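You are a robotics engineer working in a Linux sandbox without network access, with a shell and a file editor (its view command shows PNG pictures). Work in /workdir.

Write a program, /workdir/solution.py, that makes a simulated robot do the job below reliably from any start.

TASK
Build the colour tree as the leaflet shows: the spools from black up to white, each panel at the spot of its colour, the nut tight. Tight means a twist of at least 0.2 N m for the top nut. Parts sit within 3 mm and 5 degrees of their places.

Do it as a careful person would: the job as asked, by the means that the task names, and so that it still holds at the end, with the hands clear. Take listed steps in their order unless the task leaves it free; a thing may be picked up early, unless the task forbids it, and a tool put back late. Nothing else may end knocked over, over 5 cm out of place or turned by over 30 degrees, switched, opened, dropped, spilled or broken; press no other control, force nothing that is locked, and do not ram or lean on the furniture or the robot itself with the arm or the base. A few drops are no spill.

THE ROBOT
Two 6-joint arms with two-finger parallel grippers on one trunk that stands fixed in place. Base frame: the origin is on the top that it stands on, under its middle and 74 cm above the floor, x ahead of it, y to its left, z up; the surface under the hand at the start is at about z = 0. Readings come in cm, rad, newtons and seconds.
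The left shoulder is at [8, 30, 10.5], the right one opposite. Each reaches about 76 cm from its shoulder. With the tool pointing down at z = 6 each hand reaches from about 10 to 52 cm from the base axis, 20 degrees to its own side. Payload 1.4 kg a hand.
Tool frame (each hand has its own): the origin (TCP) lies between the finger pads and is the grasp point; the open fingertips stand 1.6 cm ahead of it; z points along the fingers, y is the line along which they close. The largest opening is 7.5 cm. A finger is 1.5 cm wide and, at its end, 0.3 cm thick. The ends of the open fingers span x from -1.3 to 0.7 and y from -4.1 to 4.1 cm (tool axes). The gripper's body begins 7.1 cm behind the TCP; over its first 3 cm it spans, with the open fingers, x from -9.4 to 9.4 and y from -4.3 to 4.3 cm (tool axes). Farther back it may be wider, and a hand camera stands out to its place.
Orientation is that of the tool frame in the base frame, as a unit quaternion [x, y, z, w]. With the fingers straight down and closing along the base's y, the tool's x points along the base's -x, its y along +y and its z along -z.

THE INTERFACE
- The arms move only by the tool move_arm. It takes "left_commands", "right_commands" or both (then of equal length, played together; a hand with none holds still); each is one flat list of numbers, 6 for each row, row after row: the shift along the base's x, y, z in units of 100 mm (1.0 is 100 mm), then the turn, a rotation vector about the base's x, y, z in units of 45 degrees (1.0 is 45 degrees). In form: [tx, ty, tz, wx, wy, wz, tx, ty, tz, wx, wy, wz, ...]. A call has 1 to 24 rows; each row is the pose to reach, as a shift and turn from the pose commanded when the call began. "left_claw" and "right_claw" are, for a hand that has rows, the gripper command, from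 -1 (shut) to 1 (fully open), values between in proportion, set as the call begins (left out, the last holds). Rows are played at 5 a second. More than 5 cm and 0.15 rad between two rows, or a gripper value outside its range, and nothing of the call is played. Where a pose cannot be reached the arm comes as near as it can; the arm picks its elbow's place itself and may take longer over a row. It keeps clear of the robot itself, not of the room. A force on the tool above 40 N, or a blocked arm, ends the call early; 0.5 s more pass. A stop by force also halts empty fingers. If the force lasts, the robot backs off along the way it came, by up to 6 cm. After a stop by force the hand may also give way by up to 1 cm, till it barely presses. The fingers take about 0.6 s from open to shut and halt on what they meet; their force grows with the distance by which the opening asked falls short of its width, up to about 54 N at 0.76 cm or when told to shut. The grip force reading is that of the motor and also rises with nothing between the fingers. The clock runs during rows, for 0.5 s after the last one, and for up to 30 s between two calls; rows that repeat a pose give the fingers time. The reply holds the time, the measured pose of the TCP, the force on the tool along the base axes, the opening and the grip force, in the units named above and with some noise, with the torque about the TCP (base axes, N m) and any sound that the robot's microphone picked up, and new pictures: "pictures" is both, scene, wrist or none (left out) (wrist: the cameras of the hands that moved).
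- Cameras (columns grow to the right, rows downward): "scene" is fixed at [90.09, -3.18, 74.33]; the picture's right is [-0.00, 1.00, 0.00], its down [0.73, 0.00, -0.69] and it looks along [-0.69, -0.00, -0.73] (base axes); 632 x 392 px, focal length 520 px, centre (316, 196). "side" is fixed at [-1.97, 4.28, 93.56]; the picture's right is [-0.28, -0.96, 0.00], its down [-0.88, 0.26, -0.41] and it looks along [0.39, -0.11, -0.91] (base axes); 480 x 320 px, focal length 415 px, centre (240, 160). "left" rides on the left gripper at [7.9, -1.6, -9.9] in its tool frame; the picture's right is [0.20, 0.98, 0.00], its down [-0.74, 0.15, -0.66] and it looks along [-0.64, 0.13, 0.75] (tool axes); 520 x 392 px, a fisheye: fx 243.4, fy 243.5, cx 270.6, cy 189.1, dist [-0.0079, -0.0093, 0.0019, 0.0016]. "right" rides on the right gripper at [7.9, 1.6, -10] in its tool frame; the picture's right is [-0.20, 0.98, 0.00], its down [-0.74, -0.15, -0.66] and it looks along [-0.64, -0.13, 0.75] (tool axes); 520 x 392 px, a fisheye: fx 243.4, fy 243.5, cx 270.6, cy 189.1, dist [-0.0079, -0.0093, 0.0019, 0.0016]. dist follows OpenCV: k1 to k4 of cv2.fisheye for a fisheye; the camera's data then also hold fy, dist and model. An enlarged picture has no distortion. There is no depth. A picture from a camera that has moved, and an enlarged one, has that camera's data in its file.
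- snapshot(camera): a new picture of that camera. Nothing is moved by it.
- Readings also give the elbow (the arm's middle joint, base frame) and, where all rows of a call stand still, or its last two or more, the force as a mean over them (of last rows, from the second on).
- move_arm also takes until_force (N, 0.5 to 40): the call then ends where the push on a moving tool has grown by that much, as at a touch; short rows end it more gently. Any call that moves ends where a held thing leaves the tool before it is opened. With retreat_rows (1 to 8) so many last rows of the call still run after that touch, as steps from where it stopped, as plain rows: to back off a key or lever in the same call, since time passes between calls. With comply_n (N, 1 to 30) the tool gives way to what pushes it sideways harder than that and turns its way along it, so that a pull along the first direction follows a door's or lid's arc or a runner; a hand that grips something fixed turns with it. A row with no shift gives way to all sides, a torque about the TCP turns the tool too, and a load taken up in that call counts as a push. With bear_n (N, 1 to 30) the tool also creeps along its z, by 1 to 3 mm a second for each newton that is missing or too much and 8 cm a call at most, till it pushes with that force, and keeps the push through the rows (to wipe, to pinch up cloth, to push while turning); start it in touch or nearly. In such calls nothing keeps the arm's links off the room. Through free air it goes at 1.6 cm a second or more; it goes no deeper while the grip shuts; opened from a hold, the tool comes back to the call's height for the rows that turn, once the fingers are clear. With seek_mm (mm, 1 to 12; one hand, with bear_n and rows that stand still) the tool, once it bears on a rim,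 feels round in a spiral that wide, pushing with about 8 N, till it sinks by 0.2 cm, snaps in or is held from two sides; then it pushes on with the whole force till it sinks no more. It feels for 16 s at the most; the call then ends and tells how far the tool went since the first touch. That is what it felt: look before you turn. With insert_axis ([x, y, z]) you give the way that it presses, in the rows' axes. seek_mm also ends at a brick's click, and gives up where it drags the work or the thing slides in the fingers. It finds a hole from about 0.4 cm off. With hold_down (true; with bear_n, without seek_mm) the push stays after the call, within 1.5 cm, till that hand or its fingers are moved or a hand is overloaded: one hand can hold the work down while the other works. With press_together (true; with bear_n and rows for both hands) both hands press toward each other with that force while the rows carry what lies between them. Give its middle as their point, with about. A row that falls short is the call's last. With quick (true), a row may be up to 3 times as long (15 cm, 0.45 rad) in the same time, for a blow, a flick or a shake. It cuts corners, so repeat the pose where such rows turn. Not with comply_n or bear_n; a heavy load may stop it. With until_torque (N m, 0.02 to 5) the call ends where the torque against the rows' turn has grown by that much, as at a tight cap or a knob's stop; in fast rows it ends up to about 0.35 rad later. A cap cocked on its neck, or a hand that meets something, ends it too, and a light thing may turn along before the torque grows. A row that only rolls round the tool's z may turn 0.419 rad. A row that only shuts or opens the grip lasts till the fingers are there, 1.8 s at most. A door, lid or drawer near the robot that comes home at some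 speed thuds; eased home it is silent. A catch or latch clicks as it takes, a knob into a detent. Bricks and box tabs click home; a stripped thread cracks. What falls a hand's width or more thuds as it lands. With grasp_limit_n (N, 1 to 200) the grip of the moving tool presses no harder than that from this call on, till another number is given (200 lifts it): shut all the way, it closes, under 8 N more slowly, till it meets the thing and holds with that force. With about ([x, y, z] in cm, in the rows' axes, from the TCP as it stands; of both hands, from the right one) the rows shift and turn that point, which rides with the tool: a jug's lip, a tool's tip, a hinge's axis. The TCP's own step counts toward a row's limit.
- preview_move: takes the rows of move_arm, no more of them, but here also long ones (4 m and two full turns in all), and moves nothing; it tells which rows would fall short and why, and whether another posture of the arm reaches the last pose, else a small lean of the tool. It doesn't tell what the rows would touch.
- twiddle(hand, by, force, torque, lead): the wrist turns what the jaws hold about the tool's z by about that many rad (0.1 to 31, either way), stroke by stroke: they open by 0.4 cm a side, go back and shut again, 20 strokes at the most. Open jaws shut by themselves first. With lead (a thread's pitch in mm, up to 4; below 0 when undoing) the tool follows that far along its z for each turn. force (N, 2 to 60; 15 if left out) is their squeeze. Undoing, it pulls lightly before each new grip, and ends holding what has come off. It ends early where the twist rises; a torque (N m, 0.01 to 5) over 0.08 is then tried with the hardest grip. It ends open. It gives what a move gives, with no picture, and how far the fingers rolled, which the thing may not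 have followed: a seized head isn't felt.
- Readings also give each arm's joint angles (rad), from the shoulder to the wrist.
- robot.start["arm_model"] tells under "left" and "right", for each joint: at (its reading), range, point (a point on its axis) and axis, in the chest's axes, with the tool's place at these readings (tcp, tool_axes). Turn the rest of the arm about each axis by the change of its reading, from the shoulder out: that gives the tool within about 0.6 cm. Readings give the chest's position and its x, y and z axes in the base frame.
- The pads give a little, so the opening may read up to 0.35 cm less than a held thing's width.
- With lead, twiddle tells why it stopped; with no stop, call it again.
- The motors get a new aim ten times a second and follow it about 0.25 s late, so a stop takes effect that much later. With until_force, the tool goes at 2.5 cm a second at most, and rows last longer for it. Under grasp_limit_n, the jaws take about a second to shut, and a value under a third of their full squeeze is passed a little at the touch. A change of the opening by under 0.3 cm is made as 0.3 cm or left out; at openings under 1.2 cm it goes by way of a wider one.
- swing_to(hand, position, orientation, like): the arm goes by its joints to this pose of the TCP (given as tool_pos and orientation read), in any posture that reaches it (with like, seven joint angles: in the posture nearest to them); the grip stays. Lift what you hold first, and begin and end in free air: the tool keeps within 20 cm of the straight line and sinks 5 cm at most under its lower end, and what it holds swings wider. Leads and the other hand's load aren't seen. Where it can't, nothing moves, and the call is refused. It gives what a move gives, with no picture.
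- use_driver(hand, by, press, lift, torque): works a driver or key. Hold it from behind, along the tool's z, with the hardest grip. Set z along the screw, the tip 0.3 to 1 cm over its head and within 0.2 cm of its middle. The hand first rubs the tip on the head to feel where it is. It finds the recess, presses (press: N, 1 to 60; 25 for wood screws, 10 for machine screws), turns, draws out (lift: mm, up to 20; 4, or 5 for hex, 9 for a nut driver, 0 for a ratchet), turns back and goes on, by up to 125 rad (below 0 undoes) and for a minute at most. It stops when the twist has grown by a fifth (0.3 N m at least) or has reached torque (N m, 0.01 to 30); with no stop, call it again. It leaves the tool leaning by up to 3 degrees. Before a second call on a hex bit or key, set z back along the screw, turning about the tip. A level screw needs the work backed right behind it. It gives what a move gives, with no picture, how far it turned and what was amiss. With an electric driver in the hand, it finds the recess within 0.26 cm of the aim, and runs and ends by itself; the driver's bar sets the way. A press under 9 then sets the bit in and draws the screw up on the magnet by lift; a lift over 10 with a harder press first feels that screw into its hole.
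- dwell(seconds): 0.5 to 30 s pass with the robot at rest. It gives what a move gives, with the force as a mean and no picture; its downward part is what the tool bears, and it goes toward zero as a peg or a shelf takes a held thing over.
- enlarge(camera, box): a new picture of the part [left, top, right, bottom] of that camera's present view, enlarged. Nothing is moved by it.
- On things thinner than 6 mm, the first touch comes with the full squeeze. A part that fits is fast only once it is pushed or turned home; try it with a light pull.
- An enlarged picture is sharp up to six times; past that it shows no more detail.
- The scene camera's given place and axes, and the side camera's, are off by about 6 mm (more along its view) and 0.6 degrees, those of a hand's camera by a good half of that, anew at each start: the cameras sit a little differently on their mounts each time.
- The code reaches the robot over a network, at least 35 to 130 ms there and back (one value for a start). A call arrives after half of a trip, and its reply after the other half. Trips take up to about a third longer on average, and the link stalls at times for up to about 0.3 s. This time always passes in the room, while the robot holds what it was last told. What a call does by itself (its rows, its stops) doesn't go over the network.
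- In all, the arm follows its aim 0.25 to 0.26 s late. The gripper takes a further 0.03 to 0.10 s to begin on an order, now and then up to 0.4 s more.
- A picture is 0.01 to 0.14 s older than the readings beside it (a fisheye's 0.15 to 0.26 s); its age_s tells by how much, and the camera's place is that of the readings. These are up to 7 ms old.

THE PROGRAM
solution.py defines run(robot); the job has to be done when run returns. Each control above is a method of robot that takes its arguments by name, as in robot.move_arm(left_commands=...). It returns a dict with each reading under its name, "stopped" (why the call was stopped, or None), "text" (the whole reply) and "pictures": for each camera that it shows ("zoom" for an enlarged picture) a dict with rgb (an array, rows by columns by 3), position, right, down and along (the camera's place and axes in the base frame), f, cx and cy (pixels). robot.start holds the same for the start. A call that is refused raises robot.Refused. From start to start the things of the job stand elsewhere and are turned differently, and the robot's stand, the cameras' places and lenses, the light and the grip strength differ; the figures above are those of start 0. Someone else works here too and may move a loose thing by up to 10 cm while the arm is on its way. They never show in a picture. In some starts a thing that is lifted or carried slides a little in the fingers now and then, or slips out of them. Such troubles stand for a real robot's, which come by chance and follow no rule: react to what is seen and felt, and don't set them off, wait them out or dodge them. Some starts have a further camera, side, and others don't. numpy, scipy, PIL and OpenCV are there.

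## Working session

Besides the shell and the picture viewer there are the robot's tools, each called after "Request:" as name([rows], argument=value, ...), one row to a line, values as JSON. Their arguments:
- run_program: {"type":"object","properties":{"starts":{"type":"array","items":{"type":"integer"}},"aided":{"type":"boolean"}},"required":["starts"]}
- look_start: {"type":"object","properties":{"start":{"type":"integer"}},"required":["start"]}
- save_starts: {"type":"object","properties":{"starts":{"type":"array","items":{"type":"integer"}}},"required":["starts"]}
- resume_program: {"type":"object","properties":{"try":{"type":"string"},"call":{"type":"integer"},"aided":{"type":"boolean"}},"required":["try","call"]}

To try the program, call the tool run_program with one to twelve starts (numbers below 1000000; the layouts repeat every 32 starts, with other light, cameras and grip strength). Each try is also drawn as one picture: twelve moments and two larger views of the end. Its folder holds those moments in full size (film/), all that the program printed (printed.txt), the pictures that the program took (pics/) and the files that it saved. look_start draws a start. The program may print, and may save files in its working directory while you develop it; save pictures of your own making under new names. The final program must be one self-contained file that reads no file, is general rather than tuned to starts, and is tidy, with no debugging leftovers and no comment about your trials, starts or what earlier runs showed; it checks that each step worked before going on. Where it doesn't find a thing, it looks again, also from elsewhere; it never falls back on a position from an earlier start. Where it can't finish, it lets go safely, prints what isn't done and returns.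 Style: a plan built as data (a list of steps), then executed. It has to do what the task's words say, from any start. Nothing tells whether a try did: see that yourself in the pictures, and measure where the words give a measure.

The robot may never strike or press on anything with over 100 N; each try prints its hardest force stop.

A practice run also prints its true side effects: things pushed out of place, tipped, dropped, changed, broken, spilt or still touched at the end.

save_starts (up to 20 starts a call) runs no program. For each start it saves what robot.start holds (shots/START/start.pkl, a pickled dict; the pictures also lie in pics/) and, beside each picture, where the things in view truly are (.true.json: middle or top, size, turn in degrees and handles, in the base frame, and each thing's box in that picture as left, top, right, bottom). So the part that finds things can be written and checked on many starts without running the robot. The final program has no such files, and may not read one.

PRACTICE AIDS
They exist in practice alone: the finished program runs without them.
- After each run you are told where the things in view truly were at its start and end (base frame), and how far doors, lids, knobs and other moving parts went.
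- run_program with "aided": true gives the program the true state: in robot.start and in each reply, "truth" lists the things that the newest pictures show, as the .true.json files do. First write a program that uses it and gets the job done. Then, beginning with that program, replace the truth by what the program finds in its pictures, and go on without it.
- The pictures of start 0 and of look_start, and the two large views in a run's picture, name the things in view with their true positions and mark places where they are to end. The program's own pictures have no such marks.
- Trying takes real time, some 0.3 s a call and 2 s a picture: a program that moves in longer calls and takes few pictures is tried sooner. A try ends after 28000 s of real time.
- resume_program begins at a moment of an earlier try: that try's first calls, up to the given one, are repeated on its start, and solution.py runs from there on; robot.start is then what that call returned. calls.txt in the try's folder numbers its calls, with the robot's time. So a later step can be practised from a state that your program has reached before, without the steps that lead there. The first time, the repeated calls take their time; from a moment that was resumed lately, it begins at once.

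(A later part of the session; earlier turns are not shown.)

```bash
cd /workdir && cat src/d_vision.py; cat dev/e21.py; cat dev/harn.py; cat dev/dry.py
```

```text
# ---------------------------------------------------------------- pictures

class View:
    """A picture with its camera. `fix` takes the camera's given pose to the believed one."""

    def __init__(self, picture, fix=np.eye(4)):
        self.rgb = np.array(picture['rgb'], np.uint8)
        u, _, v = np.linalg.svd(np.c_[picture['right'], picture['down'], picture['along']])
        self.given = pose(picture['position'], u @ v)
        self.T = fix @ self.given
        self.f = np.array([picture['f'], picture.get('fy', picture['f'])], float)
        self.c = np.array([picture['cx'], picture['cy']]) - 0.5
        self.bend = np.r_[picture['dist'][::-1], 1] if picture.get('model') == 'fisheye' else None
        self.size = np.array(self.rgb.shape[1::-1])

    @property
    def eye(self):
        return self.T[:3, 3]

    def pixel(self, points):
        P = (np.asarray(points, float) - self.eye) @ self.T[:3, :3]
        if self.bend is None:
            return P[..., :2] / np.maximum(P[..., 2:], 1e-3) * self.f + self.c
        r = norm(P[..., :2], axis=-1, keepdims=True) + 1e-9
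        a = np.arctan2(r, P[..., 2:])
        return P[..., :2] / r * a * np.polyval(self.bend, a * a) * self.f + self.c

    def ray(self, pixels):
        m = (np.asarray(pixels, float) - self.c) / self.f
        if self.bend is None:
            return unit(np.concatenate([m, np.ones_like(m[..., :1])], -1)) @ self.T[:3, :3].T
        a = d = norm(m, axis=-1, keepdims=True) + 1e-9
        for _ in range(4):
            a = d / np.polyval(self.bend, a * a)
        return np.concatenate([m / d * np.sin(a), np.cos(a)], -1) @ self.T[:3, :3].T

    def holds(self, pixels, margin=2):
        inside = ((pixels > margin) & (pixels < self.size - 1 - margin)).all(-1)
        if self.bend is not None:
            inside &= norm(pixels - self.size / 2, axis=-1) < 0.485 * self.size[0]
        return inside

    def colour(self, pixels, blur=0.7):
        return sample(blurred(self, blur), pixels)


@functools.lru_cache(8)
def blurred(view, blur):
    return cv2.GaussianBlur(np.float32(view.rgb), (0, 0), blur)


def sample(image, pixels):
    uv = np.asarray(pixels, np.float32)
    got = cv2.remap(image, uv.reshape(-1, uv.shape[-2], 2), None, cv2.INTER_LINEAR, borderMode=cv2.BORDER_REPLICATE)
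    return got.reshape(uv.shape[:-1] + got.shape[2:])


def brightness(rgb):
    return np.log(rgb.mean(-1) + 10)


def likeness(rgb, colour):
    """How much of the colour there is in each pixel, from 0 to 1."""
    hsv = cv2.cvtColor(np.float32(rgb).reshape(-1, 1, 3), cv2.COLOR_RGB2HSV).reshape(rgb.shape)
    hue, width, _ = TINT[colour]
    off = np.square(((hsv[..., 0] - hue + 180) % 360 - 180) / width)
    return hsv[..., 1] * hsv[..., 2] / (hsv[..., 2] + 12) * np.exp(-0.5 * np.square(off.clip(0, 9)))


def contrast(kind, inner, outer):
    """How well two colours suit the two sides of an edge of this kind; about 1 is good."""
    if kind in COLOURS:
        tint = likeness(inner, kind) / min(0.2, 0.6 * TINT[kind][2])
        gain = tint - likeness(outer, kind) / min(0.2, 0.6 * TINT[kind][2])
        return np.maximum(gain, contrast('any', inner, outer).clip(0, 1) * tint.clip(0, 1) * (0.7 + gain).clip(0, 0.7))
    if kind == 'any':
        step = np.log(inner + 10) - np.log(outer + 10)
        return np.hypot(step.mean(-1), 2 * (step[..., 0] - step[..., 2])) / 0.2
    step = brightness(inner) - brightness(outer)
    return dict(spot=step / 0.4, light=step / 0.12, dark=-step / 0.2)[kind]


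# ---------------------------------------------------------------- edge models
# An edge is (kind, points, tangents, outward directions), in the frame of its thing.

def line_edge(kind, a, b, outward, step=0.4):
    a, b = np.array(a, float), np.array(b, float)
    n = max(2, int(round(norm(b - a) / step)))
    P = a + (b - a) * ((np.arange(n) + 0.75) / (n + 0.5))[:, None]
    return kind, P, np.tile(unit(b - a), (n, 1)), np.tile(np.array(outward, float), (n, 1))


def ring_edge(kind, centre, radius, n, keep=None):
    a = (np.arange(n) + 0.5) * 2 * np.pi / n
    out = np.c_[np.cos(a), np.sin(a), np.zeros(n)]
    P = np.array(centre, float) + radius * out
    use = np.ones(n, bool) if keep is None else keep(P, out)
    return kind, P[use], np.cross(Z, out)[use], out[use]


def flank_edges(eye, radius, z0, z1, step=0.3):
    """The two outlines of an upright cylinder round the z axis."""
    half = np.arccos(min(1, radius / norm(eye[:2])))
    outs = [rz(heading(eye) + side * half) @ X for side in (-1, 1)]
    return [line_edge('any', o * radius + z0 * Z, o * radius + z1 * Z, o, step) for o in outs]


def slot_edges(middle, R, width):
    u, v = R[:, :2].T
    along, across = u * SLOT_L / 2, v * width / 2
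    return [edge for s in (-1, 1) for edge in (
        line_edge('dark', middle - along + s * across, middle + along + s * across, s * v),
        line_edge('dark', middle + s * along - across / 2, middle + s * along + across / 2, s * u))]


def foot_edges(eye, filled):
    """The foot with its spots, its open slots and its rod."""
    edges = [ring_edge('any', FOOT_H * Z, FOOT_R - 0.08, 60, lambda P, o: ((eye - P) * o).sum(1) < -4),
             ring_edge('dark', 0.1 * Z, FOOT_R, 40, lambda P, o: ((eye - P) * o).sum(1) > 2),
             ring_edge('any', ROD_TOP * Z, 0.3, 12),
             *flank_edges(eye, ROD_R, FOOT_H + 0.3, ROD_TOP - 1.4, 0.4),
             *flank_edges(eye, ROD_R - 0.03, ROD_TOP - 1.3, ROD_TOP - 0.3, 0.2)]
    for k, colour in enumerate(COLOURS):
        R = rz(k * np.pi / 3)
        edges.append(ring_edge('spot', R @ (SPOT_AT, 0, FOOT_H + 0.02), SPOT_R, 16))
        edges += [] if colour in filled else slot_edges(R @ (SLOT_AT, 0, FOOT_H), R, SLOT_W)
    return edges


def panel_edges(colour, eye):
    """The outline of a panel as seen from eye, and the pale lines between its cells."""
    near = np.sign(eye[1]) * THICK / 2 * Y
    face_seen = abs(eye[1]) > THICK / 2
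    corners = np.insert(panel_outline(colour), 1, 0, axis=1)
    sides = list(zip(corners, np.roll(corners, -1, 0)))
    normals = [np.cross(Y, unit(b - a)) for a, b in sides]
    seen = [(eye - a) @ n > 0 for (a, _), n in zip(sides, normals)]
    edges = []
    for i, ((a, b), n) in enumerate(zip(sides, normals)):
        if seen[i]:
            edges.append(line_edge(colour, a - near, b - near, -unit(near) + n))
        if seen[i] != face_seen:
            inset = near - n * BORDER * (face_seen and min(a[2], b[2]) > 0)
            edges.append(line_edge(colour, a + inset, b + inset, unit(near) + n))
        if seen[i] != seen[i - 1]:
            edges.append(line_edge(colour, a - 0.8 * near, a + 0.8 * near, n + normals[i - 1], 0.13))
    if face_seen:
        cells, x0 = CELLS[colour], -TAB_W / 2
        for row in range(1, 5):
            a = np.array([x0, 0, TAB_H + row * CELL_H]) + near
            edges.append(line_edge('line', a + 0.2 * X, a + (min(cells[row - 1:row + 1]) * CELL_W - 0.2) * X, Z, 0.6))
        if abs(unit(eye - 7 * Z)[1]) > 0.3:
            for row, col in itertools.product(range(5), range(1, 5)):
                if col < cells[row]:
                    a = np.array([x0 + col * CELL_W, 0, TAB_H + row * CELL_H]) + near
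                    edges.append(line_edge('line', a + 0.3 * Z, a + (CELL_H - 0.3) * Z, X, 0.9))
    return edges


def round_edges(name, eye):
    """The rims of a turned part that face the eye, and its flanks."""
    profile = np.array(PROFILE[name])
    normals = np.diff(profile, axis=0)[:, ::-1] * [1, -1]
    edges = [edge for (r, z0), (r1, z1) in zip(profile, profile[1:]) if r == r1
             for edge in flank_edges(eye, r, z0, z1, min(0.3, (z1 - z0) / 4))]
    for k, (r, z) in enumerate(profile):
        def seen(P, out):
            way = unit(eye - P)
            return (np.c_[(way * out).sum(1), way[:, 2]] @ unit(normals[max(k - 1, 0):k + 1]).T > 0.03).any(1)
        edges.append(ring_edge('any', z * Z, r, int(12 * r) + 10, seen))
    return edges


def model_of(name):
    """A thing's edges as seen from an eye in its frame, with the solids that hide its own far side."""
    if name == 'empty slot':
        return lambda eye: (slot_edges(1.6 * Z, np.eye(3), 0.62), [])
    if name in COLOURS:
        return lambda eye: (panel_edges(name, eye), SHAPE[name])
    return lambda eye: (round_edges(name, eye), SHAPE[name] if name == 'nut' else [])


def tree_model(parts):
    """The foot with the parts that are on it, given by their poses in the foot's frame."""
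    solids = SHAPE['foot'] + [solid for name, T in parts.items() for solid in moved(SHAPE[name], T)]
    shown = [name for name in COLOURS if name in parts] + [name for name in RADIUS if name in parts][-1:]

    def model(eye):
        edges = foot_edges(eye, parts)
        for name in shown:
            T = parts[name]
            edges += [(kind, at(T, P), D @ T[:3, :3].T, O @ T[:3, :3].T)
                      for kind, P, D, O in model_of(name)(at(inv(T), eye))[0]]
        return edges, solids
    return model


# ---------------------------------------------------------------- fitting models to pictures

class Samples:
    """The visible edge points of a model in one view, with how a nudge moves them."""

    def __init__(self, view, model, T, blockers):
        edges, own = model(at(inv(T), view.eye))
        kinds = np.concatenate([[e[0]] * len(e[1]) for e in edges])
        P, D, O = (np.concatenate([e[k] for e in edges]) for k in (1, 2, 3))
        P, D, O = at(T, P), D @ T[:3, :3].T, O @ T[:3, :3].T
        uv = view.pixel(P)
        use = view.holds(uv, 4) & ((P - view.eye) @ view.T[:3, 2] > 1)
        use &= np.arange(len(P)) % np.ceil(0.5 / (norm(np.cross(D, unit(P - view.eye)), axis=1) + 0.05)) == 0
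        use &= ~hidden(P, view.eye, moved(own, T) + list(blockers))
        P, D, O, self.uv, self.kinds = P[use], D[use], O[use], uv[use], kinds[use]
        slope = np.stack([view.pixel(P + 0.01 * e) - self.uv for e in np.eye(3)], -1) / 0.01
        self.along = unit(np.einsum('nij,nj->ni', slope, D))
        across = self.along[:, ::-1] * [1, -1]
        scale = np.einsum('ni,nij,nj->n', across, slope, O)
        self.out = across * np.where(scale < 0, -1, 1)[:, None]
        self.half_line = (across * (scale * BORDER * (self.kinds == 'line'))[:, None])[:, None]
        self.J2 = np.concatenate([np.cross((P - T[:3, 3])[:, None], slope), slope], -1)
        self.J = np.einsum('ni,nij->nj', self.out, self.J2)
        self.view = view

    def response(self, uv, width, blur=0.7):
        """How well the picture suits each edge if it lay at uv (points, trials, 2)."""
        step = self.out[:, None] * width + self.half_line
        inner, outer = self.view.colour(uv - step, blur), self.view.colour(uv + step, blur)
        got = np.zeros(uv.shape[:2], np.float32)
        for kind in set(self.kinds):
            k = self.kinds == kind
            if kind == 'line':
                middle = self.view.colour(uv[k], blur)
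                got[k] = (np.log(middle.min(-1) + 10) - np.log(np.maximum(inner[k], outer[k]).min(-1) + 10)) / 0.15
            else:
                got[k] = contrast(kind, inner[k], outer[k])
        return got.clip(0, 1)

    def candidates(self, reach, count=3):
        """The best few edges along each point's normal: offsets in pixels, and weights."""
        s = np.arange(-reach - 1, reach + 1.1, 0.5)
        uv = self.uv[:, None] + self.out[:, None] * s[:, None]
        rgb, across = (sum(self.view.colour(middle + self.along[:, None] * k) for k in (-1.2, 0, 1.2)) / 3
                       for middle in (uv + self.half_line, uv - self.half_line))
        slope = norm(np.roll(rgb, -1, 1) - np.roll(rgb, 1, 1), axis=-1)
        slope = np.where((self.kinds == 'line')[:, None], np.minimum(rgb, across).min(-1), slope)
        a, b, c = slope[:, 1:-3], slope[:, 2:-2], slope[:, 3:-1]
        near_best = cv2.dilate(slope, np.ones((1, 9), np.uint8))[:, 2:-2]
        uv = uv[:, 2:-2]
        weight = self.response(uv, 2.0) * ((b >= a) & (b > c)) * self.view.holds(uv) * (b / (near_best + 1e-6)) ** 2
        offset = s[2:-2] + 0.25 * (a - c) / np.minimum(a - 2 * b + c, -1e-6)
        best = np.argsort(-weight * (1 - 0.2 * np.abs(s[2:-2]) / reach), 1)[:, :count]
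        return np.take_along_axis(offset, best, 1), np.take_along_axis(weight, best, 1)


class Fit:
    """A pose found in pictures: `support` is the share of its visible edges that were met."""

    def __init__(self, T, cov, met=0.0, count=0, score=-np.inf):
        self.T, self.cov, self.count, self.score = T, cov, count, score
        self.support = met / max(count, 1)
        self.good = self.support > 0.4 and count > 25


def rough_poses(view, model, T, cov, blockers, count):
    """Slides the model over the picture and returns the poses at its best few places."""
    s = Samples(view, model, T, blockers)
    if len(s.uv) < 8:
        return []
    J = s.J2.mean(0)
    spread = J @ cov @ J.T
    reach = np.minimum(3 * np.sqrt(np.diag(spread)), 160)
    if reach.max() < 5:
        return []
    step = max(1.5, np.sqrt(reach.prod()) / 24)
    grid = np.stack(np.meshgrid(*[np.arange(-r, r + step, step) for r in reach]), -1)
    nudges = grid.reshape(-1, 2) @ (cov @ J.T @ np.linalg.inv(spread)).T
    uv = s.uv[:, None] + np.einsum('nij,kj->nki', s.J2, nudges)
    score = (s.response(uv, max(2.0, step), round(0.5 * step, 1)) * view.holds(uv)).sum(0).reshape(grid.shape[:2])
    peaks = np.flatnonzero(score >= cv2.dilate(score, np.ones((5, 5), np.uint8)))
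    return [nudged(T, nudges[k]) for k in peaks[np.argsort(-score.ravel()[peaks])][:count]]


def polish(views, model, T, prior, cov, blockers, reaches):
    """Pulls the model onto the edges near it, from many slightly different beginnings."""
    info = np.linalg.inv(cov)
    rng = np.random.default_rng(0)
    for reach in reaches:
        found = [s for s in (Samples(v, model, T, blockers) for v in views) if len(s.uv)]
        if sum(len(s.uv) for s in found) < 8:
            return Fit(prior, cov)
        J = np.concatenate([s.J for s in found])
        offset, weight = map(np.concatenate, zip(*[s.candidates(reach) for s in found]))
        home = gap(prior, T)
        wide = np.linalg.cholesky(np.linalg.inv(info + J.T @ J / len(J) * (5 / reach) ** 2))
        d = rng.standard_normal((24 if reach > 4 else 1, 6)) @ wide.T
        d[0] = 0
        for sigma in np.geomspace(max(1.0, reach / 3), 0.7, 8):
            miss = offset - (d @ J.T)[..., None]
            w = weight * np.exp(-0.5 * (miss / sigma) ** 2)
            w = w / (w.sum(-1, keepdims=True) + 0.3) * 0.3 / sigma ** 2
            H = (J.T * w.sum(-1)[:, None]) @ J + info
            d = np.linalg.solve(H, ((w * offset).sum(-1) @ J + info @ home)[..., None])[..., 0]
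        met = (weight * np.exp(-0.5 * (offset - (d @ J.T)[..., None]) ** 2)).max(-1).sum(-1)
        score = met - np.einsum('ki,ij,kj->k', d - home, info, d - home)
        k = score.argmax()
        T = nudged(T, d[k])
    return Fit(T, np.linalg.inv(H[k]), met[k], len(J), score[k])


def fit(views, model, prior, cov, blockers=(), tries=3):
    """The pose near `prior` at which a model suits the views best. The widest view comes first."""
    yaw = np.sqrt(cov[2, 2])
    guesses = [nudged(prior, k * cov[2] / yaw) for k in ((0, -1, 1, -2, 2) if yaw > 5 * DEG else (0,))]
    starts = [T for guess in guesses for T in [guess, *rough_poses(views[0], model, guess, cov, blockers, tries)]]
    best = max((polish(views[:1], model, T, prior, cov, blockers, (9, 4)) for T in starts), key=lambda f: f.score)
    return polish(views, model, best.T, prior, cov, blockers, (8, 4, 3) if len(views) > 1 else (3,))


def learned(cov, slopes, prior, found, nudge):
    """What a fit, begun with the doubt `prior`, tells of unknowns that nudge its thing by `slopes`."""
    gain = cov @ slopes.T @ np.linalg.inv(prior)
    return gain @ nudge, cov - gain @ (prior - found.cov) @ gain.T


def refine(views, model, T, cov, blur, blockers, tries=3):
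    """Betters a pose T and its doubt by views whose own errors blur it. Also gives the fit."""
    found = fit(views, model, T, cov + blur, blockers, tries)
    if found.good:
        step, cov = learned(cov, np.eye(6), cov + blur, found, gap(found.T, T))
        T = nudged(T, step)
    return T, cov, found


def agree(sightings, model, T, cov, blockers):
    """Betters a pose by several cameras' (views, blur), beginning with the one that sees most of it.
    If one of them then disagrees, the others get to begin. Gives a Fit with the support of them all."""
    sightings = sorted(sightings, key=lambda s: -sum(len(Samples(view, model, T, blockers).uv) for view in s[0]))
    results = [Fit(T, cov)]
    for first in range(len(sightings)):
        best, fits = (T, cov), []
        for views, blur in sightings[first:] + sightings[:first]:
            *best, found = refine(views, model, *best, blur, blockers)
            fits.append(found)
        results.append(Fit(*best, sum(f.support * f.count for f in fits), sum(f.count for f in fits)))
        if all(f.good or f.count < 80 for f in fits):
            break
    return max(results, key=lambda f: f.support * f.count)
# whole run; the observer is forced for the later turned parts, and slot holds are noted
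_bring=bring_over_tip
def bring_over_tip(arm,tip):
    focus=_bring(arm,tip)
    if arm.load in ('black','white','disc','nut'):
        note('  forced observer');watch(arm,focus,anew=True)
    return focus
_pis=put_in_slot
def put_in_slot(arm):
    h=inv(arm.grip);note(' slot hold',arm.name,round(np.degrees(np.arctan2(h[0,2],-h[2,2]))),h[[0,2],3],'merit',round(float(slot_merit(arm,arm.load,h)),2),'best',round(panel_values(arm.scene,arm.load,0).max(),2));_pis(arm)
_ho=hand_over
def hand_over(g):
    h=inv(g.grip);note(' hand over from',g.name,round(np.degrees(np.arctan2(h[0,2],-h[2,2]))),h[[0,2],3],'merit',round(float(slot_merit(g,g.load,h)),2));return _ho(g)

# ---- dev harness: truth-based survey, state saving, error notes
import os as _os
R=None
QUIET=[]
_print=print
def note(*a):
    with open('notes.txt','a') as f:_print(f"[{len(R.log)-1}]",*a,file=f)
def print(*a):
    import sys
    e=sys.exc_info()[1]
    if e and not isinstance(e,Trouble):note(_tb.format_exc())
    note(*a);_print(f"[{len(R.log)-1}]",*a)
def terr(sc,name,T,ref=True):
    t=R.truth.get(LONG[name])
    if not t:return ''
    c=at(T,(2,0,6.75) if name in COLOURS else (0,0,HEIGHT[name]/2))
    return f"err{c-np.array(t['centre'])} tilt {lean(T)/DEG:.1f}/{t['tilt']}"+(f" yaw {wrap(heading(T[:3,0])-t['yaw']*DEG)/DEG:.1f}" if name in COLOURS else '')
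_fit=fit;FITS=[]
RECS=Stream('fits.pkl')
_model_of=model_of
def model_of(name,*a):
    m=_model_of(name,*a);m.name=name;return m
_tree=Scene.tree
def _tr(self):
    m=_tree(self);m.name='foot';m.parts={n:inv(self.lying['foot'])@self.lying[n] for n in self.built};return m
Scene.tree=_tr
_sits=sits_well
_sway=sway
def sway(arm,slot):
    FITS.clear();a=_sway(arm,slot);t=R.truth.get(LONG[arm.load]);F=true_pose(R.truth[LONG['foot']],'foot')
    note('  sway',round(a,2),'true',t and (t['tilt'],round(at(inv(slot_pose(F,arm.load)),t['centre'])[1],2)),'w',arm.width(),fits());return a
def sits_well(sc,name,**k):
    FITS.clear();ok=None
    try:ok=_sits(sc,name,**k);return ok
    finally:g=gap(inv(sc.place_of(name))@sc.lying[name],np.eye(4));note(' sits',name,ok,fits(),g[3:],(g[:3]/DEG).round(1))
_picture=Camera.picture
def _pic(self,frame=None):
    v=_picture(self,frame);v.tag=len(R.log)-1;return v
Camera.picture=_pic
def fit(views,model,prior,cov,blockers=(),*a,**k):
    f=_fit(views,model,prior,cov,blockers,*a,**k);FITS.append(f"{f.support:.2f}/{f.count}")
    n=getattr(model,'name',None)
    RECS.append(dict(views=[(v.tag,v.T.copy()) for v in views],name=n,parts=getattr(model,'parts',None),prior=prior,cov=cov,blockers=[(np.float32(b.corners),np.float32(b.planes)) for b in blockers],T=f.T,support=f.support,truth=R.truth.get(LONG.get(n)),call=len(R.log)-1))
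    return f
def fits():
    s=' '.join(FITS[-8:]);FITS.clear();return s
_locate=locate
def locate(cam,name,T,own):
    FITS.clear()
    try:N=_locate(cam,name,T,own)
    except Trouble:note('locate failed',name,fits());raise
    note(' loc',cam.name[0],fits(),gap(N,T)[3:].round(1),terr(cam.scene,name,N));return N
_empty=slot_is_empty
def slot_is_empty(arm,T):
    FITS.clear();a=_empty(arm,T);note(' empty',a,fits(),'cant',round(arm.held()[2,1]/DEG,1));return a
_watch=watch
_look=look
def look(cams,name,T,own):
    FITS.clear();f=_look(cams,name,T,own)
    if f.count:note(' look',''.join(c.name[0] for c in cams),fits(),gap(f.T,T)[3:].round(1),terr(cams[0].scene,name,f.T))
    return f
def watch(arm,focus,*a,**k):
    FITS.clear();b=arm.held()
    try:N=_watch(arm,focus,*a,**k)
    except Trouble:note('watch failed',fits());raise
    foot=arm.scene.lying['foot'];ref=slot_pose(foot,arm.load) if arm.load in COLOURS else foot
    rel=inv(ref)@N
    ax=rotvec(rel[:3,:3])/DEG if arm.load in COLOURS else np.array([lean(rel)/DEG])
    note('  w',min(FITS),len(FITS)//2,rel[:3,3],ax.round(1),'Fz',round(arm.scene.readings[arm.name+'_contact_force'][2]));return N
def audit(sc):
    if LONG['foot'] not in R.truth:return note('found',sorted(set(LONG)-set(sc.lying)),'missing')
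    F=true_pose(R.truth[LONG['foot']],'foot');g=gap(sc.lying['foot'],F);A=F@inv(sc.lying['foot']);o=[]
    for n in (*COLOURS,*RADIUS):
        if n in sc.built or sc.holder(n):continue
        if n not in sc.lying:o.append(n[:3]+' MISSING');continue
        if LONG[n] not in R.truth:o.append(n[:3]+' ?');continue
        t=R.truth[LONG[n]];T=A@sc.lying[n];d=norm(at(T,(2,0,6.75) if n in COLOURS else (0,0,HEIGHT[n]/2))-t['centre']);y=wrap(heading(T[:3,0])-t['yaw']*DEG)/DEG
        o.append(f"{n[:3]} {d:.1f}"+(f"/{y:.0f}" if n in COLOURS else ''))
    note('survey foot',g[3:5].round(1),round(g[2]/DEG,1),' '.join(o),'base',[a.errors[15:17].round(1).tolist() for a in sc.arms],'t',round(sc.readings['time']))
_survey=survey
def survey(sc,*a):
    import fcntl
    FITS.clear();lock=open(f'/tmp/lock{_os.getpid()%4}','w');fcntl.flock(lock,fcntl.LOCK_EX)
    try:_survey(sc,*a);audit(sc)
    finally:blurred.cache_clear();_ct.CDLL('libc.so.6').malloc_trim(0);lock.close()
_register=Camera.register
def _reg(self,views):
    f=_register(self,views)
    if not self.scene.built and not any(a.load for a in self.scene.arms):REG.append(f"{self.name[:2]}{FITS[-1]}")
    return f
REG=[];Camera.register=_reg
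PLAN=[s._replace(action=survey) if s.action is _survey else s for s in PLAN]
_carry=carry_out
def carry_out(sc,step):
    k=[s.title for s in PLAN].index(step.title);note('>',step.title)
    if k>1:dump(sc,k)
    return _carry(sc,step)
_regain=regain_footing
def regain_footing(sc,*a):
    note('regain');return _regain(sc,*a)
def resume(r,path,k):
    sc=restore(r,path)
    for i,step in enumerate(PLAN[k:],k):
        if not carry_out(sc,step):return give_up(sc,PLAN[i:])
_run=run
def main(r):_run(r)
import ctypes as _ct
def dump(sc,tag):
    st=dict(sc={k:v for k,v in sc.__dict__.items() if k not in('robot','arms','fixed','readings','fixtures','stands')},cams={c.name:{k:v for k,v in c.__dict__.items() if k not in('scene',)} for c in sc.arms+sc.fixed})
    for c in st['cams'].values():c['lens']=dict(c['lens'].__dict__,rgb=None)
    st['call']=len(R.log)-1
    try:_pk.dump(st,open(f'state_{tag}.pkl','wb'))
    except Exception as e:note('dump failed',e)
def restore(r,path):
    st=_pk.load(open(path,'rb'));sc=Scene.__new__(Scene);sc.__dict__.update(st['sc']);sc.built=set(sc.built);sc.__dict__.setdefault('fallen',set());sc.tried=collections.defaultdict(list);sc.misses=collections.Counter();sc.robot,sc.readings=r,r.start;sc.dice=np.random.default_rng(0);sc.arms,sc.fixed=[],[]
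    if 'stands' in sc.__dict__:sc.found_in=sc.stands
    sc.stands=stands_with(sc.found_in.values())
    for n,d in st['cams'].items():
        c=(Arm if n in BASES else Camera).__new__(Arm if n in BASES else Camera);c.__dict__.update(d);c.scene=sc
        c.lens=View.__new__(View);c.lens.__dict__.update(d['lens']);(sc.arms if n in BASES else sc.fixed).append(c)
    sc.fence();return sc
def run(robot):
    global R
    R=Spy(robot)
    try:main(R)
    except Exception:note(_tb.format_exc());_print(_tb.format_exc()[-300:])
    note('cpu',round(_time.process_time()))
def which(r):
    s=r.start;g=np.r_[s['pictures']['scene']['position'],s['pictures']['left']['f']]
    return next((k for k,v in _pk.load(open('/workdir/dev/sig.pkl','rb')).items() if norm(v-g)<.02),None)
_taps=taps
def taps(arm,T,push,*s):
    for lag in _taps(arm,T,push,*s):
        note('  tap lag',round(lag,2),'Fz',round(arm.scene.readings[arm.name+'_contact_force'][2]),(inv(T)@arm.held())[:3,3]);yield lag
def drop(arm,goal,rng):
    route=arm.route(posture(arm.base(),goal));k=rng.integers(len(route))
    arm.play(route[:k+1],rest=0);note('DROP',arm.load,arm.held()[:3,3]);arm.jaws(min(7.5,arm.width()+2.5));arm.jaws(0)
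    raise Stopped('dropped')
def truly(name):
    t=R.truth.get(LONG[name]);return t and (np.array(t['centre']),t['tilt'],t['yaw'])
_drag=drag_out
def drag_out(sc,name):
    a=truly(name);note('DRAG',name,a);_drag(sc,name);b=truly(name);note('DRAGGED',name,b,'by',b[0]-a[0])
_cdrag=choose_drag
def choose_drag(sc,name):
    arm,h,w=_cdrag(sc,name);t=sc.lying[name]@h;note(' drag way',w,arm.name,'lean',round(np.degrees(np.arccos(-t[2,2]))),'tool x',t[:3,0],'axis',sc.lying[name][:3,2]);return arm,h,w
_clp=choose_loose_pick
def choose_loose_pick(sc,name):
    arm,h=_clp(sc,name);T=sc.lying[name];t=T@h;note(' loose',arm.name,'lean',round(np.degrees(np.arccos(-t[2,2]))),'ends',by_ends(h),'tip',round(at(t,(0,0,1.6))[2]-corners(name,T)[:,2].min(),2),'merit',pick_merit(arm,name,T,h[None],TIGHT_SLACK),'true',truly(name));return arm,h
def drop_test(sc,todo,seed):
    rng=np.random.default_rng(seed)
    for name,count,finish in todo:
        left=[count]
        def act(sc,name):
            if sc.placed(name):return finish(sc,name)
            if name in sc.lying:note(' at',at(sc.lying[name],middle_of(name)),round(lean(sc.lying[name])/DEG),'true',truly(name))
            arm=(fetch_panel if name in COLOURS else fetch_round)(sc,name);note('FETCHED',name)
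            if left[0]:
                left[0]-=1;dump(sc,f'{name}{left[0]}')
                drop(arm,(slot_entry(sc.place_of(name)) if name in COLOURS else shifted(rod_axis(arm,name,inv(arm.grip)),18.1*Z))@inv(arm.grip),rng)
            if finish:return finish(sc,name)
            set_down(arm,free_places(sc,name)[:,None]@YAWS)
        globals()['ATTEMPTS']=count+3;note('>> drops',name)
        ok=_carry(sc,Step(name,act,name));note('RESULT',name,ok,'left',left[0],'true',truly(name))
        if not ok:
            for a in sc.arms:
                with contextlib.suppress(Trouble):
                    if a.load:give_up(sc,[])
# kinematic dry run of the whole plan on saved layouts; vision is mocked by belief
_n=__name__;__name__='x'
exec(open('/workdir/dev/m14.py').read())
Arm.USUAL=np.zeros(24)
class Fake:
    class Refused(Exception):pass
    def __init__(s,start):s.start=start;s.r={k:v for k,v in start.items() if k!='pictures'};s.r['stopped']=None;s.r['text']='';s.calls=0;s.sc=None;s.nut=16.1;s.rows=0
    def preview_move(s,**k):return dict(text='')
    def move_arm(s,**k):
        s.calls+=1;s.r=dict(s.r,stopped=None)
        for a in s.sc.arms:
            c=k.get(a.name+'_commands')
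            if c is None:continue
            c=np.reshape(c,(-1,6));T0=a.reading();P=[T0]+[nudged(T0,np.r_[r[3:]*45*DEG,r[:3]*10]) for r in c];s.rows+=len(c)
            for A,B in zip(P,P[1:]):
                g=gap(B,A);assert norm(g[3:])<5 and norm(g[:3])<.15,g
            s.r[a.name+'_tool_pos']=P[-1][:3,3].tolist();s.r[a.name+'_orientation']=Rotation.from_matrix(P[-1][:3,:3]).as_quat().tolist()
            cl=k.get(a.name+'_claw')
            if cl is not None:
                w=(cl+1)/2*7.5
                if w<.1:
                    th={**s.sc.lying,**{b.load:b.held() for b in s.sc.arms if b.load}}
                    n=min((n for n in th if n!='foot'),key=lambda n:clearance(P[-1][None,:3,3],0,moved(SHAPE[n],th[n]),20)-(n=='nut')*.3);w=a.span
                s.r[a.name+'_gripper_width']=w
            if 'until_torque' in k:
                s.nut=max(SEAT['nut'],s.nut-.1)
                if s.nut==SEAT['nut']:s.r['stopped']='stopped by torque'
        return s.r
def locate(cam,name,T,own):return T
def look(cams,name,T,own):return Fit(T,own,90,100)
def measure(name,T,cov,focus,cams,*a):
    if name=="nut" and not cams[0].scene.holder("nut"):return shifted(T,(cams[0].scene.robot.nut-T[2,3])*Z)
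    return T
def slot_is_empty(*a):return True
def survey(sc,*a):
    for a in sc.arms:a.park()
def dry(s):
    sc=world(s);r=sc.robot=Fake(sc.robot.start);r.sc=sc;t=time.time()
    for a in sc.arms:a.errors=np.zeros(24)
    raise_hands(sc);survey(sc);o=[]
    steps=list(PLAN[2:])
    while steps:
        st=next_step(sc,steps);steps.remove(st)
        if st.part and st.part not in sc.lying and st.part not in COLOURS:o.append(st.part+'?');continue
        c=r.calls
        try:st.action(sc,*[st.part]*bool(st.part));o.append(f"{(st.part or st.title)[:3]} {r.calls-c}")
        except (Trouble,KeyError) as e:
            o.append(f"[{st.part} FAIL {e} {_tb.extract_tb(e.__traceback__)[2:4] and [f.name for f in _tb.extract_tb(e.__traceback__)[2:5]]}]");sc.lying.pop(st.part,None)
            for a in sc.arms:a.load=None;a.withdraw()
    print(s,' '.join(o),'rows',r.rows,'cpu',round(time.time()-t),flush=True)
if _n=='__main__':
    for s in sys.argv[1:]:dry(int(s))
```

```bash
cd /workdir && cat dev/lib.py dev/dbg.py; ls runs | tail -20; ls -t /tmp/*.py dev/*.py | head -20
```

```text
import glob as _g
for _f in sorted(_g.glob('/workdir/src/*.py'))+['/workdir/dev/spy.py','/workdir/dev/dbg.py']:exec(compile(open(_f).read(),_f,'exec'))
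import pickle,json,glob,time,sys
def draw(view,model,T,blockers=(),scale=1,im=None,col=None):
    if im is None:im=cv2.resize(np.uint8(np.clip(255*(view.rgb/255)**.8,0,255)),None,fx=scale,fy=scale,interpolation=cv2.INTER_CUBIC)
    s=Samples(view,model,T,blockers)
    if len(s.uv):
        o,w=s.candidates(3);m=(w*np.exp(-.5*o**2)).max(1)
        for u,k in zip(s.uv,m):
            cv2.circle(im,tuple(np.int32(((u+.5)*scale-.5)*16)),16,col or ((0,255,0) if k>.5 else (255,255,0) if k>.2 else (255,0,255)),-1,cv2.LINE_AA,4)
    return im
def sheet(ims,path,cols=3):
    h=max(i.shape[0] for i in ims);w=max(i.shape[1] for i in ims);rows=(len(ims)+cols-1)//cols
    M=np.zeros((h*rows,w*cols,3),np.uint8)
    for k,i in enumerate(ims):M[k//cols*h:k//cols*h+i.shape[0],k%cols*w:k%cols*w+i.shape[1]]=i
    cv2.imwrite(path,M[...,::-1])
np.set_printoptions(precision=2,suppress=True,linewidth=170)

def load(run):
    return unstream(f'/workdir/runs/{run}/log.pkl')
def unstream(p):
    o=[]
    with open(p,'rb') as f:
        try:
            while 1:o.append(pickle.load(f))
        except (EOFError,pickle.UnpicklingError):pass
    return o[0] if isinstance(o[0],list) else o
def pic(p):
    return p if p['rgb'].ndim==3 else dict(p,rgb=cv2.imdecode(p['rgb'],cv2.IMREAD_COLOR))
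class Stub:
    def __init__(s,start):s.start=start
def truths(run):
    th={}
    for n,k,r in load(run):
        if isinstance(r,dict):
            for t in r.get('truth') or []:th.setdefault(t['name'],t)
    return {n:true_pose(th[l],n) for n,l in LONG.items() if l in th}
class Replay:
    class Refused(Exception):pass
    class Done(BaseException):pass
    def __init__(s,run,upto=None):
        s.log=[e for e in load(run) if e[0]!='mark'];s.start=s.log[0][2];s.i=0;s.upto=upto or len(s.log)-1
    def __getattr__(s,name):
        def g(**k):
            if s.i>=s.upto:raise s.Done('end')
            s.i+=1;n,kk,r=s.log[s.i]
            if n!=name or kk.get('camera')!=k.get('camera'):raise s.Done(f'diverged at {s.i}: {n} vs {name}')
            if isinstance(r,str):raise s.Refused(r)
            return dict(r,text=r.get('text',''),pictures={c:pic(p) for c,p in (r.get('pictures') or {}).items()})
        return g
class Recs:
    def __init__(s,d):
        d=d if d[0]=='/' else '/workdir/runs/'+d
        s.log=unstream(d+'/log.pkl');s.r=unstream(d+'/fits.pkl')
    def views(s,rec):
        out=[]
        for tag,T in rec['views']:
            v=View(pic(list(s.log[tag][2]['pictures'].values())[0]));v.T=T.copy();out.append(v)
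        return out
    def model(s,rec):return tree_model(rec.get('parts') or {}) if rec['name']=='foot' else model_of(rec['name'])
    def blockers(s,rec):return [Solid(np.float64(c),np.float64(p)) for c,p in rec['blockers']]
    def show(s,rec,k=-1,T=None,scale=1):
        return draw(s.views(rec)[k],s.model(rec),rec['T'] if T is None else T,s.blockers(rec),scale)
def state(run,tag,call=None):
    """scene as dumped, with the readings of the last move up to call"""
    g={};exec(open('/workdir/dev/harn.py').read().split('def restore')[1].split('def run(')[0].join(['def restore','']),globals())
    log=load(run);rd=[e[2] for e in log[:(call or len(log))+1] if isinstance(e[2],dict) and 'time' in e[2] and 'left_tool_pos' in e[2]][-1]
    return restore(Stub(rd),f'/workdir/runs/{run}/state_{tag}.pkl')
def nearest(arm,q,opening=None,cargo=None):
    sc=arm.scene
    named=[(n,moved(SHAPE[n],T)) for n,T in sc.lying.items()]+[('stand',sc.stands),('fix',FIXTURES),('leaf',sc.fixtures[len(FIXTURES):]),('table',[TABLE]),('other',sc.other(arm).solids())]
    return sorted((round(float(arm.clearance(q[None],s,opening,cargo)[0]),2),n) for n,s in named)[:3]
Stub.Refused=KeyError
Stub.preview_move=lambda s,**k:dict(text='')
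def album(run,tag,a,b):
    """the surveys of calls a..b, with the cameras' errors as dumped in a state; and the truths seen in them"""
    sc=state(run,tag,a);log=load(run);sv=[];th={}
    for i in range(a,b+1):
        n,k,r=log[i]
        if not isinstance(r,dict):continue
        for t in r.get('truth') or []:th[t['name']]=t
        if n=='move_arm':sc.readings=r
        if n in('snapshot','enlarge'):
            cam=next(c for c in sc.arms+sc.fixed if c.name==k['camera'])
            if n=='enlarge' and cam in sc.arms and k['box']!=[140,0,400,200]:continue
            sv.append(record(cam,View(pic(list(r['pictures'].values())[0]),cam.place(cam.errors)@inv(cam.given()))))
    return sc,sv,th
043_start22
043_start23
044_start24
044_start25
044_start26
044_start27
044_start28
044_start29
044_start30
044_start31
046_start23
046_start25
046_start30
046_start49
047_start26
047_start307
047_start312
047_start313
047_start314
047_start346
/tmp/t4.py
/tmp/t3.py
/tmp/t2.py
dev/e21.py
/tmp/t1.py
dev/harn.py
dev/tapstat.py
dev/m69.py
dev/m68.py
dev/m67.py
dev/m66.py
dev/m65.py
dev/e20.py
dev/m64.py
dev/surv.py
dev/pc.py
dev/m63.py
dev/m62.py
dev/solution_043.py
dev/m61.py
```

```bash
cd /workdir && cat dev/surv.py; echo -----; cat /tmp/t4.py; echo ----; cat /tmp/t3.py; echo ----; cat dev/tapstat.py; echo; cat dev/endchk.py; grep -n "sway" runs/047_start26/notes.txt | head -40
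```

```text
# where the surveys of an unlogged run begin: whole pictures of the scene/side cameras
import sys;sys.path.insert(0,'/workdir/dev');from pc import table
for run in sys.argv[1:]:
    t=table(run);print(run,[(k,round(s),f.split('_')[-1][:-4]) for k,(s,f) in t.items() if 'scene' in f or 'side' in f])
-----
exec(open('/workdir/dev/lib.py').read())
run=sys.argv[1];L=load(run);ims=[]
for cam in ('side','scene'):
    i=[i for i,e in enumerate(L[:80]) if e[0]=='snapshot' and e[1]['camera']==cam]
    if not i:continue
    i=i[-1];sc=state(run,2,i);c=[c for c in sc.fixed if c.name==cam][0]
    v=View(pic(L[i][2]['pictures'][cam]));v.T=c.place(c.errors);print(i,v.eye,c.errors)
    im=cv2.resize(v.rgb,None,fx=2,fy=2,interpolation=cv2.INTER_CUBIC)
    for a in sc.arms:
        print(a.joints())
        for s in a.solids():
            h=cv2.convexHull(np.int32(2*v.pixel(s.corners)+.5));cv2.polylines(im,[h],True,(0,255,0),1)
    cv2.circle(im,tuple(np.int32(2*v.pixel([[28.3,30.3,0.4]])[0])),5,(255,0,0),-1)
    ims.append(im)
sheet(ims,'/tmp/a.png',1)
----
exec(open('/workdir/dev/lib.py').read())
R=Recs('047_start314');P=np.array([28.3,30.3,0.4]);ims=[]
for rec in R.r:
    if rec['name']=='disc' and rec['call']<150 and norm(rec['T'][:2,3]-P[:2])<3:
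        v=R.views(rec)[0];uv=v.pixel(P[None])[0];r=int(6*v.f[0]/norm(v.eye-P))
        im=cv2.getRectSubPix(v.rgb,(2*r,2*r),tuple(map(float,uv)));im=cv2.resize(im,(200,200),interpolation=cv2.INTER_CUBIC)
        cv2.putText(im,f"{rec['call']} {rec['views'][0][0]} {rec['support']:.2f}",(2,14),0,.5,(255,255,0));ims.append(im)
        print(rec['call'],rec['views'][0][0],round(rec['support'],2),rec['T'][:3,3])
sheet(ims[:30],'/tmp/a.png',6)
----
import sys,glob,re
for run in sys.argv[1:]:
  for f in sorted(glob.glob(f'runs/{run}_*/notes.txt')):
    o=[];cur=None
    for l in open(f):
        m=re.search(r'\] > (?:put|screw) the (.*?) (spool|panel|on)',l)
        if m:o.append([m.group(1)[:3],0,''])
        elif o and 'tap lag' in l:o[-1][1]+=1
        elif o and 'Trouble with' in l:o[-1][2]+='!'
    print(f.split('/')[1],' '.join(f'{a}:{b}{c}' for a,b,c in o))

import re,sys,numpy as np
COL='red orange yellow green blue purple'.split()
for line in open(sys.argv[1]):
    if not line.strip():continue
    s,line=line.split('|')
    t={m[0].strip():(np.array(eval(m[1])),float(m[2])) for m in re.findall(r'([a-z ]+) middle (\[.*?\]), turned (\S+) deg',line)}
    f,y=t['colour tree foot'];o=[]
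    for k,c in enumerate(COL):
        p,a=t[c+' colour panel'];w=np.radians(y+60*k)
        o.append((np.linalg.norm(p-[f[0]+5.91*np.cos(w),f[1]+5.91*np.sin(w),7.83])*10,abs((a-y-60*k+180)%360-180)))
    r=[np.linalg.norm(t[n][0]-[f[0],f[1],z])*10 for n,z in zip(['black spool','dark grey spool','middle grey spool','light grey spool','white spool','top disc','top nut'],[3.8,6.2,8.6,11,13.3,14.9,16.2])]
    print(s,'panels mm',np.round([a for a,b in o],1),'deg',max(b for a,b in o),'round mm',round(max(r),1))
76:[483]   sway -0.03 true (0, np.float64(0.1)) w 3.02 0.77/529 0.80/183 0.84/192 0.73/33
96:[583]   sway 0.04 true (0, np.float64(0.17)) w 2.99 0.75/883 0.72/315
116:[684]   sway 0.05 true (0, np.float64(0.11)) w 3.02 0.74/696 0.64/664 0.74/814 0.63/294 0.53/136 0.64/102
143:[811]   sway -0.34 true (3, np.float64(-0.31)) w 3.04 0.66/734 0.63/781 0.53/306 0.38/124 0.38/122 0.53/306
144:[820]   sway 0.38 true (3, np.float64(0.36)) w 3.02 0.66/716 0.62/781 0.47/300 0.46/118
145:[829]   sway 0.02 true (0, np.float64(0.01)) w 3.02 0.65/738 0.62/764 0.45/309 0.37/116 0.38/116 0.45/309
178:[1106]   sway 0 true (3, np.float64(-0.33)) w 1.82 0.57/542 0.00/0
211:[1259]   sway -0.01 true (0, np.float64(0.02)) w 1.79 0.54/1126 0.58/1194 0.71/86 0.45/30
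254:[1775]   sway 0.24 true (3, np.float64(0.41)) w 3.04 0.44/417 0.67/935 0.70/148 0.00/0
255:[1784]   sway 0.25 true (3, np.float64(0.41)) w 3.02 0.45/409 0.67/935 0.68/140 0.00/0
256:[1793]   sway 0.23 true (3, np.float64(0.41)) w 3.02 0.44/407 0.67/931 0.70/138 0.00/0
257:[1802]   sway -0.36 true (2, np.float64(-0.12)) w 3.02 0.48/417 0.67/927 0.76/158 0.06/12
258:[1811]   sway -0.14 true (0, np.float64(0.1)) w 3.04 0.46/418 0.67/933 0.69/158 0.00/0
```

```bash
cd /workdir && grep -n -E "sway|^\[[0-9]+\] >|sits" runs/047_start314/notes.txt | sed -n 12,60p | cut -c1-170; grep -n -E "sway|^\[[0-9]+\] >|sits" runs/047_start346/notes.txt | sed -n 12,60p | cut -c1-170
```

```text
62:[387]  sits white True 0.81/566 0.70/231 [ 0.01 -0.04 -0.01] [0.  0.2 0. ]
63:[387] > put the yellow panel in its slot
95:[537]   sway 0.24 true (2, np.float64(0.28)) w 3.0 0.79/521 0.49/197 0.53/246 0.84/27
96:[546]   sway 0.22 true (2, np.float64(0.28)) w 3.0 0.79/521 0.48/197 0.52/244 0.85/30
97:[555]   sway 0.19 true (2, np.float64(0.28)) w 3.0 0.79/532 0.47/193 0.52/242 0.79/30
98:[564]   sway 0.19 true (2, np.float64(0.28)) w 3.0 0.79/532 0.46/187 0.53/242 0.73/30
99:[573]   sway 0.19 true (2, np.float64(0.28)) w 3.0 0.80/531 0.47/187 0.53/242 0.79/33
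100:[582]   sway 0.17 true (1, np.float64(0.28)) w 3.0 0.79/530 0.47/187 0.50/246 0.76/33
101:[591]   sway 0.19 true (2, np.float64(0.28)) w 3.0 0.79/505 0.47/197 0.51/248 0.84/30
102:[600]   sway 0.2 true (2, np.float64(0.28)) w 3.0 0.79/526 0.47/183 0.50/244 0.74/33
103:[612]  sits yellow False 0.73/511 0.87/207 0.52/239 0.73/441 0.54/292 0.75/158 [0.05 0.06 0.03] [ 3.8 -0.  -0.2]
133:[801]  sits yellow False 0.78/441 0.80/406 0.66/444 0.76/174 [-0.01  0.06  0.05] [ 3.6  0.1 -0.2]
137:[822]   sway 0 true (0, np.float64(0.1)) w 1.81 0.76/212 0.00/0
138:[833]  sits yellow True 0.76/546 0.76/469 0.70/441 0.75/194 [-0.05  0.05  0.04] [0.3 0.2 0.1]
139:[833] > put the orange panel in its slot
157:[918]   sway 0.02 true (0, np.float64(0.17)) w 3.0 0.71/790 0.83/288 0.67/310 0.73/160
158:[928]  sits orange True 0.72/974 0.79/370 0.68/441 0.30/333 0.80/220 0.72/335 0.81/220 0.65/441 [-0.01  0.03  0.04] [0.2 0.1 0.3]
159:[928] > put the red panel in its slot
176:[1007]   sway 0.36 true (3, np.float64(0.41)) w 3.02 0.70/687 0.69/802 0.62/297 0.51/92
177:[1016]   sway 0.36 true (3, np.float64(0.41)) w 3.02 0.70/675 0.69/800 0.61/297 0.52/92
178:[1025]   sway -0.02 true (0, np.float64(0.01)) w 3.02 0.71/664 0.70/802 0.64/300 0.60/106
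179:[1035]  sits red True 0.63/916 0.66/1080 0.71/834 0.81/459 0.69/279 0.68/184 [-0.02 -0.03  0.01] [-0.2  0.  -0. ]
180:[1035] > put the purple panel in its slot
206:[1151]   sway -0.01 true (0, np.float64(0.01)) w 3.02 0.69/789 0.43/294
207:[1162]  sits purple True 0.70/1182 0.62/983 0.67/848 0.60/441 0.59/308 0.60/172 [-0.02 -0.01  0.05] [-0.3 -0.1 -0.2]
208:[1162] > put the blue panel in its slot
219:[1218]   sway 0 true (0, np.float64(0.03)) w 1.81 0.53/535 0.00/0
220:[1226]  sits blue True 0.35/305 0.69/1329 0.73/360 [ 0.03 -0.    0.11] [ 0.3 -0.3 -0.3]
221:[1226] > put the green panel in its slot
246:[1344]   sway -0.02 true (0, np.float64(0.02)) w 3.0 0.42/1116 0.73/39
247:[1349]  sits green True 0.66/1096 0.81/402 [-0.01 -0.    0.09] [ 0.8 -0.1  0.2]
248:[1349] > put the disc on the rod
45:[358]  sits white True 0.80/545 0.83/419 0.72/243 0.76/170 [ 0.04  0.   -0.02] [-0.1  0.3  0. ]
46:[358] > put the yellow panel in its slot
87:[560]   sway -0.07 true (0, np.float64(0.1)) w 3.01 0.77/529 0.77/45
88:[565]  sits yellow True 0.80/610 0.80/465 [-0.03  0.02  0.05] [0.8 0.4 0.6]
89:[565] > put the orange panel in its slot
106:[654]   sway -0.0 true (0, np.float64(0.03)) w 3.01 0.74/823 0.76/501 0.85/240 0.71/318 0.75/152 0.69/124
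107:[666]  sits orange True 0.74/616 0.75/980 0.75/577 0.85/294 0.81/477 0.75/345 0.71/224 0.82/200 [-0.04 -0.02  0.02] [0.1 0.2 0.7]
108:[666] > put the red panel in its slot
126:[746]   sway 0.04 true (0, np.float64(0.11)) w 3.01 0.73/661 0.73/571 0.69/283 0.72/134
127:[758]  sits red True 0.70/906 0.75/751 0.73/823 0.76/583 0.79/462 0.84/308 0.73/270 0.70/160 [-0.06 -0.02  0.01] [-0.4  0.2 -0.1]
128:[758] > put the purple panel in its slot
153:[860]   sway 0.04 true (0, np.float64(0.01)) w 3.04 0.70/1020 0.50/339
154:[868]  sits purple True 0.68/1175 0.68/834 0.63/438 0.56/357 [0.02 0.01 0.03] [-0.3 -0.1  0. ]
155:[868] > put the blue panel in its slot
166:[932]   sway 0 true (3, np.float64(-0.33)) w 1.82 0.50/586 0.22/235 0.00/0
167:[942]  sits blue False 0.49/1066 0.52/885 0.61/363 0.76/182 [0.04 0.   0.03] [ 2.8 -0.1 -0.1]
168:[947]  sits blue False 0.49/1070 0.52/877 0.61/363 0.76/182 [0.04 0.   0.03] [ 2.8 -0.2 -0.1]
169:[952]  sits blue True 0.49/1066 0.52/877 0.61/363 0.76/182 [0.04 0.   0.03] [ 2.8 -0.1 -0.1]
171:[952] > put the green panel in its slot
197:[1066]   sway 0 true (3, np.float64(0.33)) w 2.2 0.45/1118 0.08/36
198:[1073]  sits green False 0.63/1009 0.69/1344 0.79/411 0.83/108 [0.04 0.03 0.05] [-2.4 -0.2  0.2]
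201:[1091]   sway 0 true (3, np.float64(0.33)) w 1.78 0.45/1126 0.12/39
202:[1103]  sits green False 0.54/1540 0.60/1194 0.70/1345 0.58/446 0.68/138 0.80/110 [0.04 0.03 0.04] [-2.4 -0.2 -0. ]
205:[1124]   sway 0 true (0, np.float64(0.02)) w 1.82 0.45/1152 0.34/39
206:[1135]  sits green True 0.65/1326 0.61/1035 0.81/429 0.70/136 [0.06 0.05 0.05] [ 0.3 -0.5  0.1]
207:[1135] > put the disc on the rod
215:[1195]  sits disc True 0.49/898 0.65/915 0.81/317 0.76/230 [ 0.05  0.06 -0.01] [-0.3  0.2  0. ]
216:[1195] > screw the nut on tight
225:[1402] > see that the red panel still stands upright
226:[1409]  sits red True 0.48/1063 0.65/1060 0.72/414 0.79/296 [-0.02  0.03  0.02] [ 0.  -0.1  0.1]
227:[1409] > see that the orange panel still stands upright
228:[1419]  sits orange True 0.71/1023 0.59/869 0.64/914 0.85/462 0.74/246 0.78/206 [-0.03 -0.03  0.03] [-0.1  0.3 -0.1]
229:[1419] > see that the yellow panel still stands upright
230:[1426]  sits yellow True 0.75/1114 0.67/1057 0.65/1038 0.86/422 0.76/140 0.68/124 [-0.01 -0.03  0.05] [ 0.3 -0.1  0.2]
231:[1426] > see that the green panel still stands upright
232:[1432]  sits green True 0.63/958 0.64/968 0.76/369 0.74/102 [0.04 0.05 0.05] [ 0.3 -0.3  0. ]
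233:[1432] > see that the blue panel still stands upright
234:[1438]  sits blue False 0.42/939 0.75/405 [ 0.01 -0.01  0.05] [ 2.8  0.2 -0.6]
235:[1441]  sits blue False 0.43/934 0.75/405 [ 0.01 -0.02  0.05] [ 2.8  0.2 -0.6]
236:[1444]  sits blue True 0.43/923 0.75/405 [ 0.01 -0.02  0.05] [ 2.8  0.2 -0.6]
238:[1444] > see that the purple panel still stands upright
239:[1451]  sits purple False 0.65/1062 0.70/845 0.75/1134 0.65/336 0.68/176 0.52/134 [ 0.04 -0.05  0.06] [-3.5 -0.1  0.3]
243:[1471]   sway 0.37 true (3, np.float64(0.32)) w 3.01 0.62/654 0.46/255
244:[1478]   sway -0.0 true (0, np.float64(0.01)) w 3.01 0.60/660 0.45/261
245:[1488]  sits purple True 0.57/1217 0.70/929 0.75/1134 0.54/255 0.69/176 0.40/84 [ 0.04 -0.01  0.03] [-0.2 -0.1 -0.2]
246:[1488] > clear the hands
```

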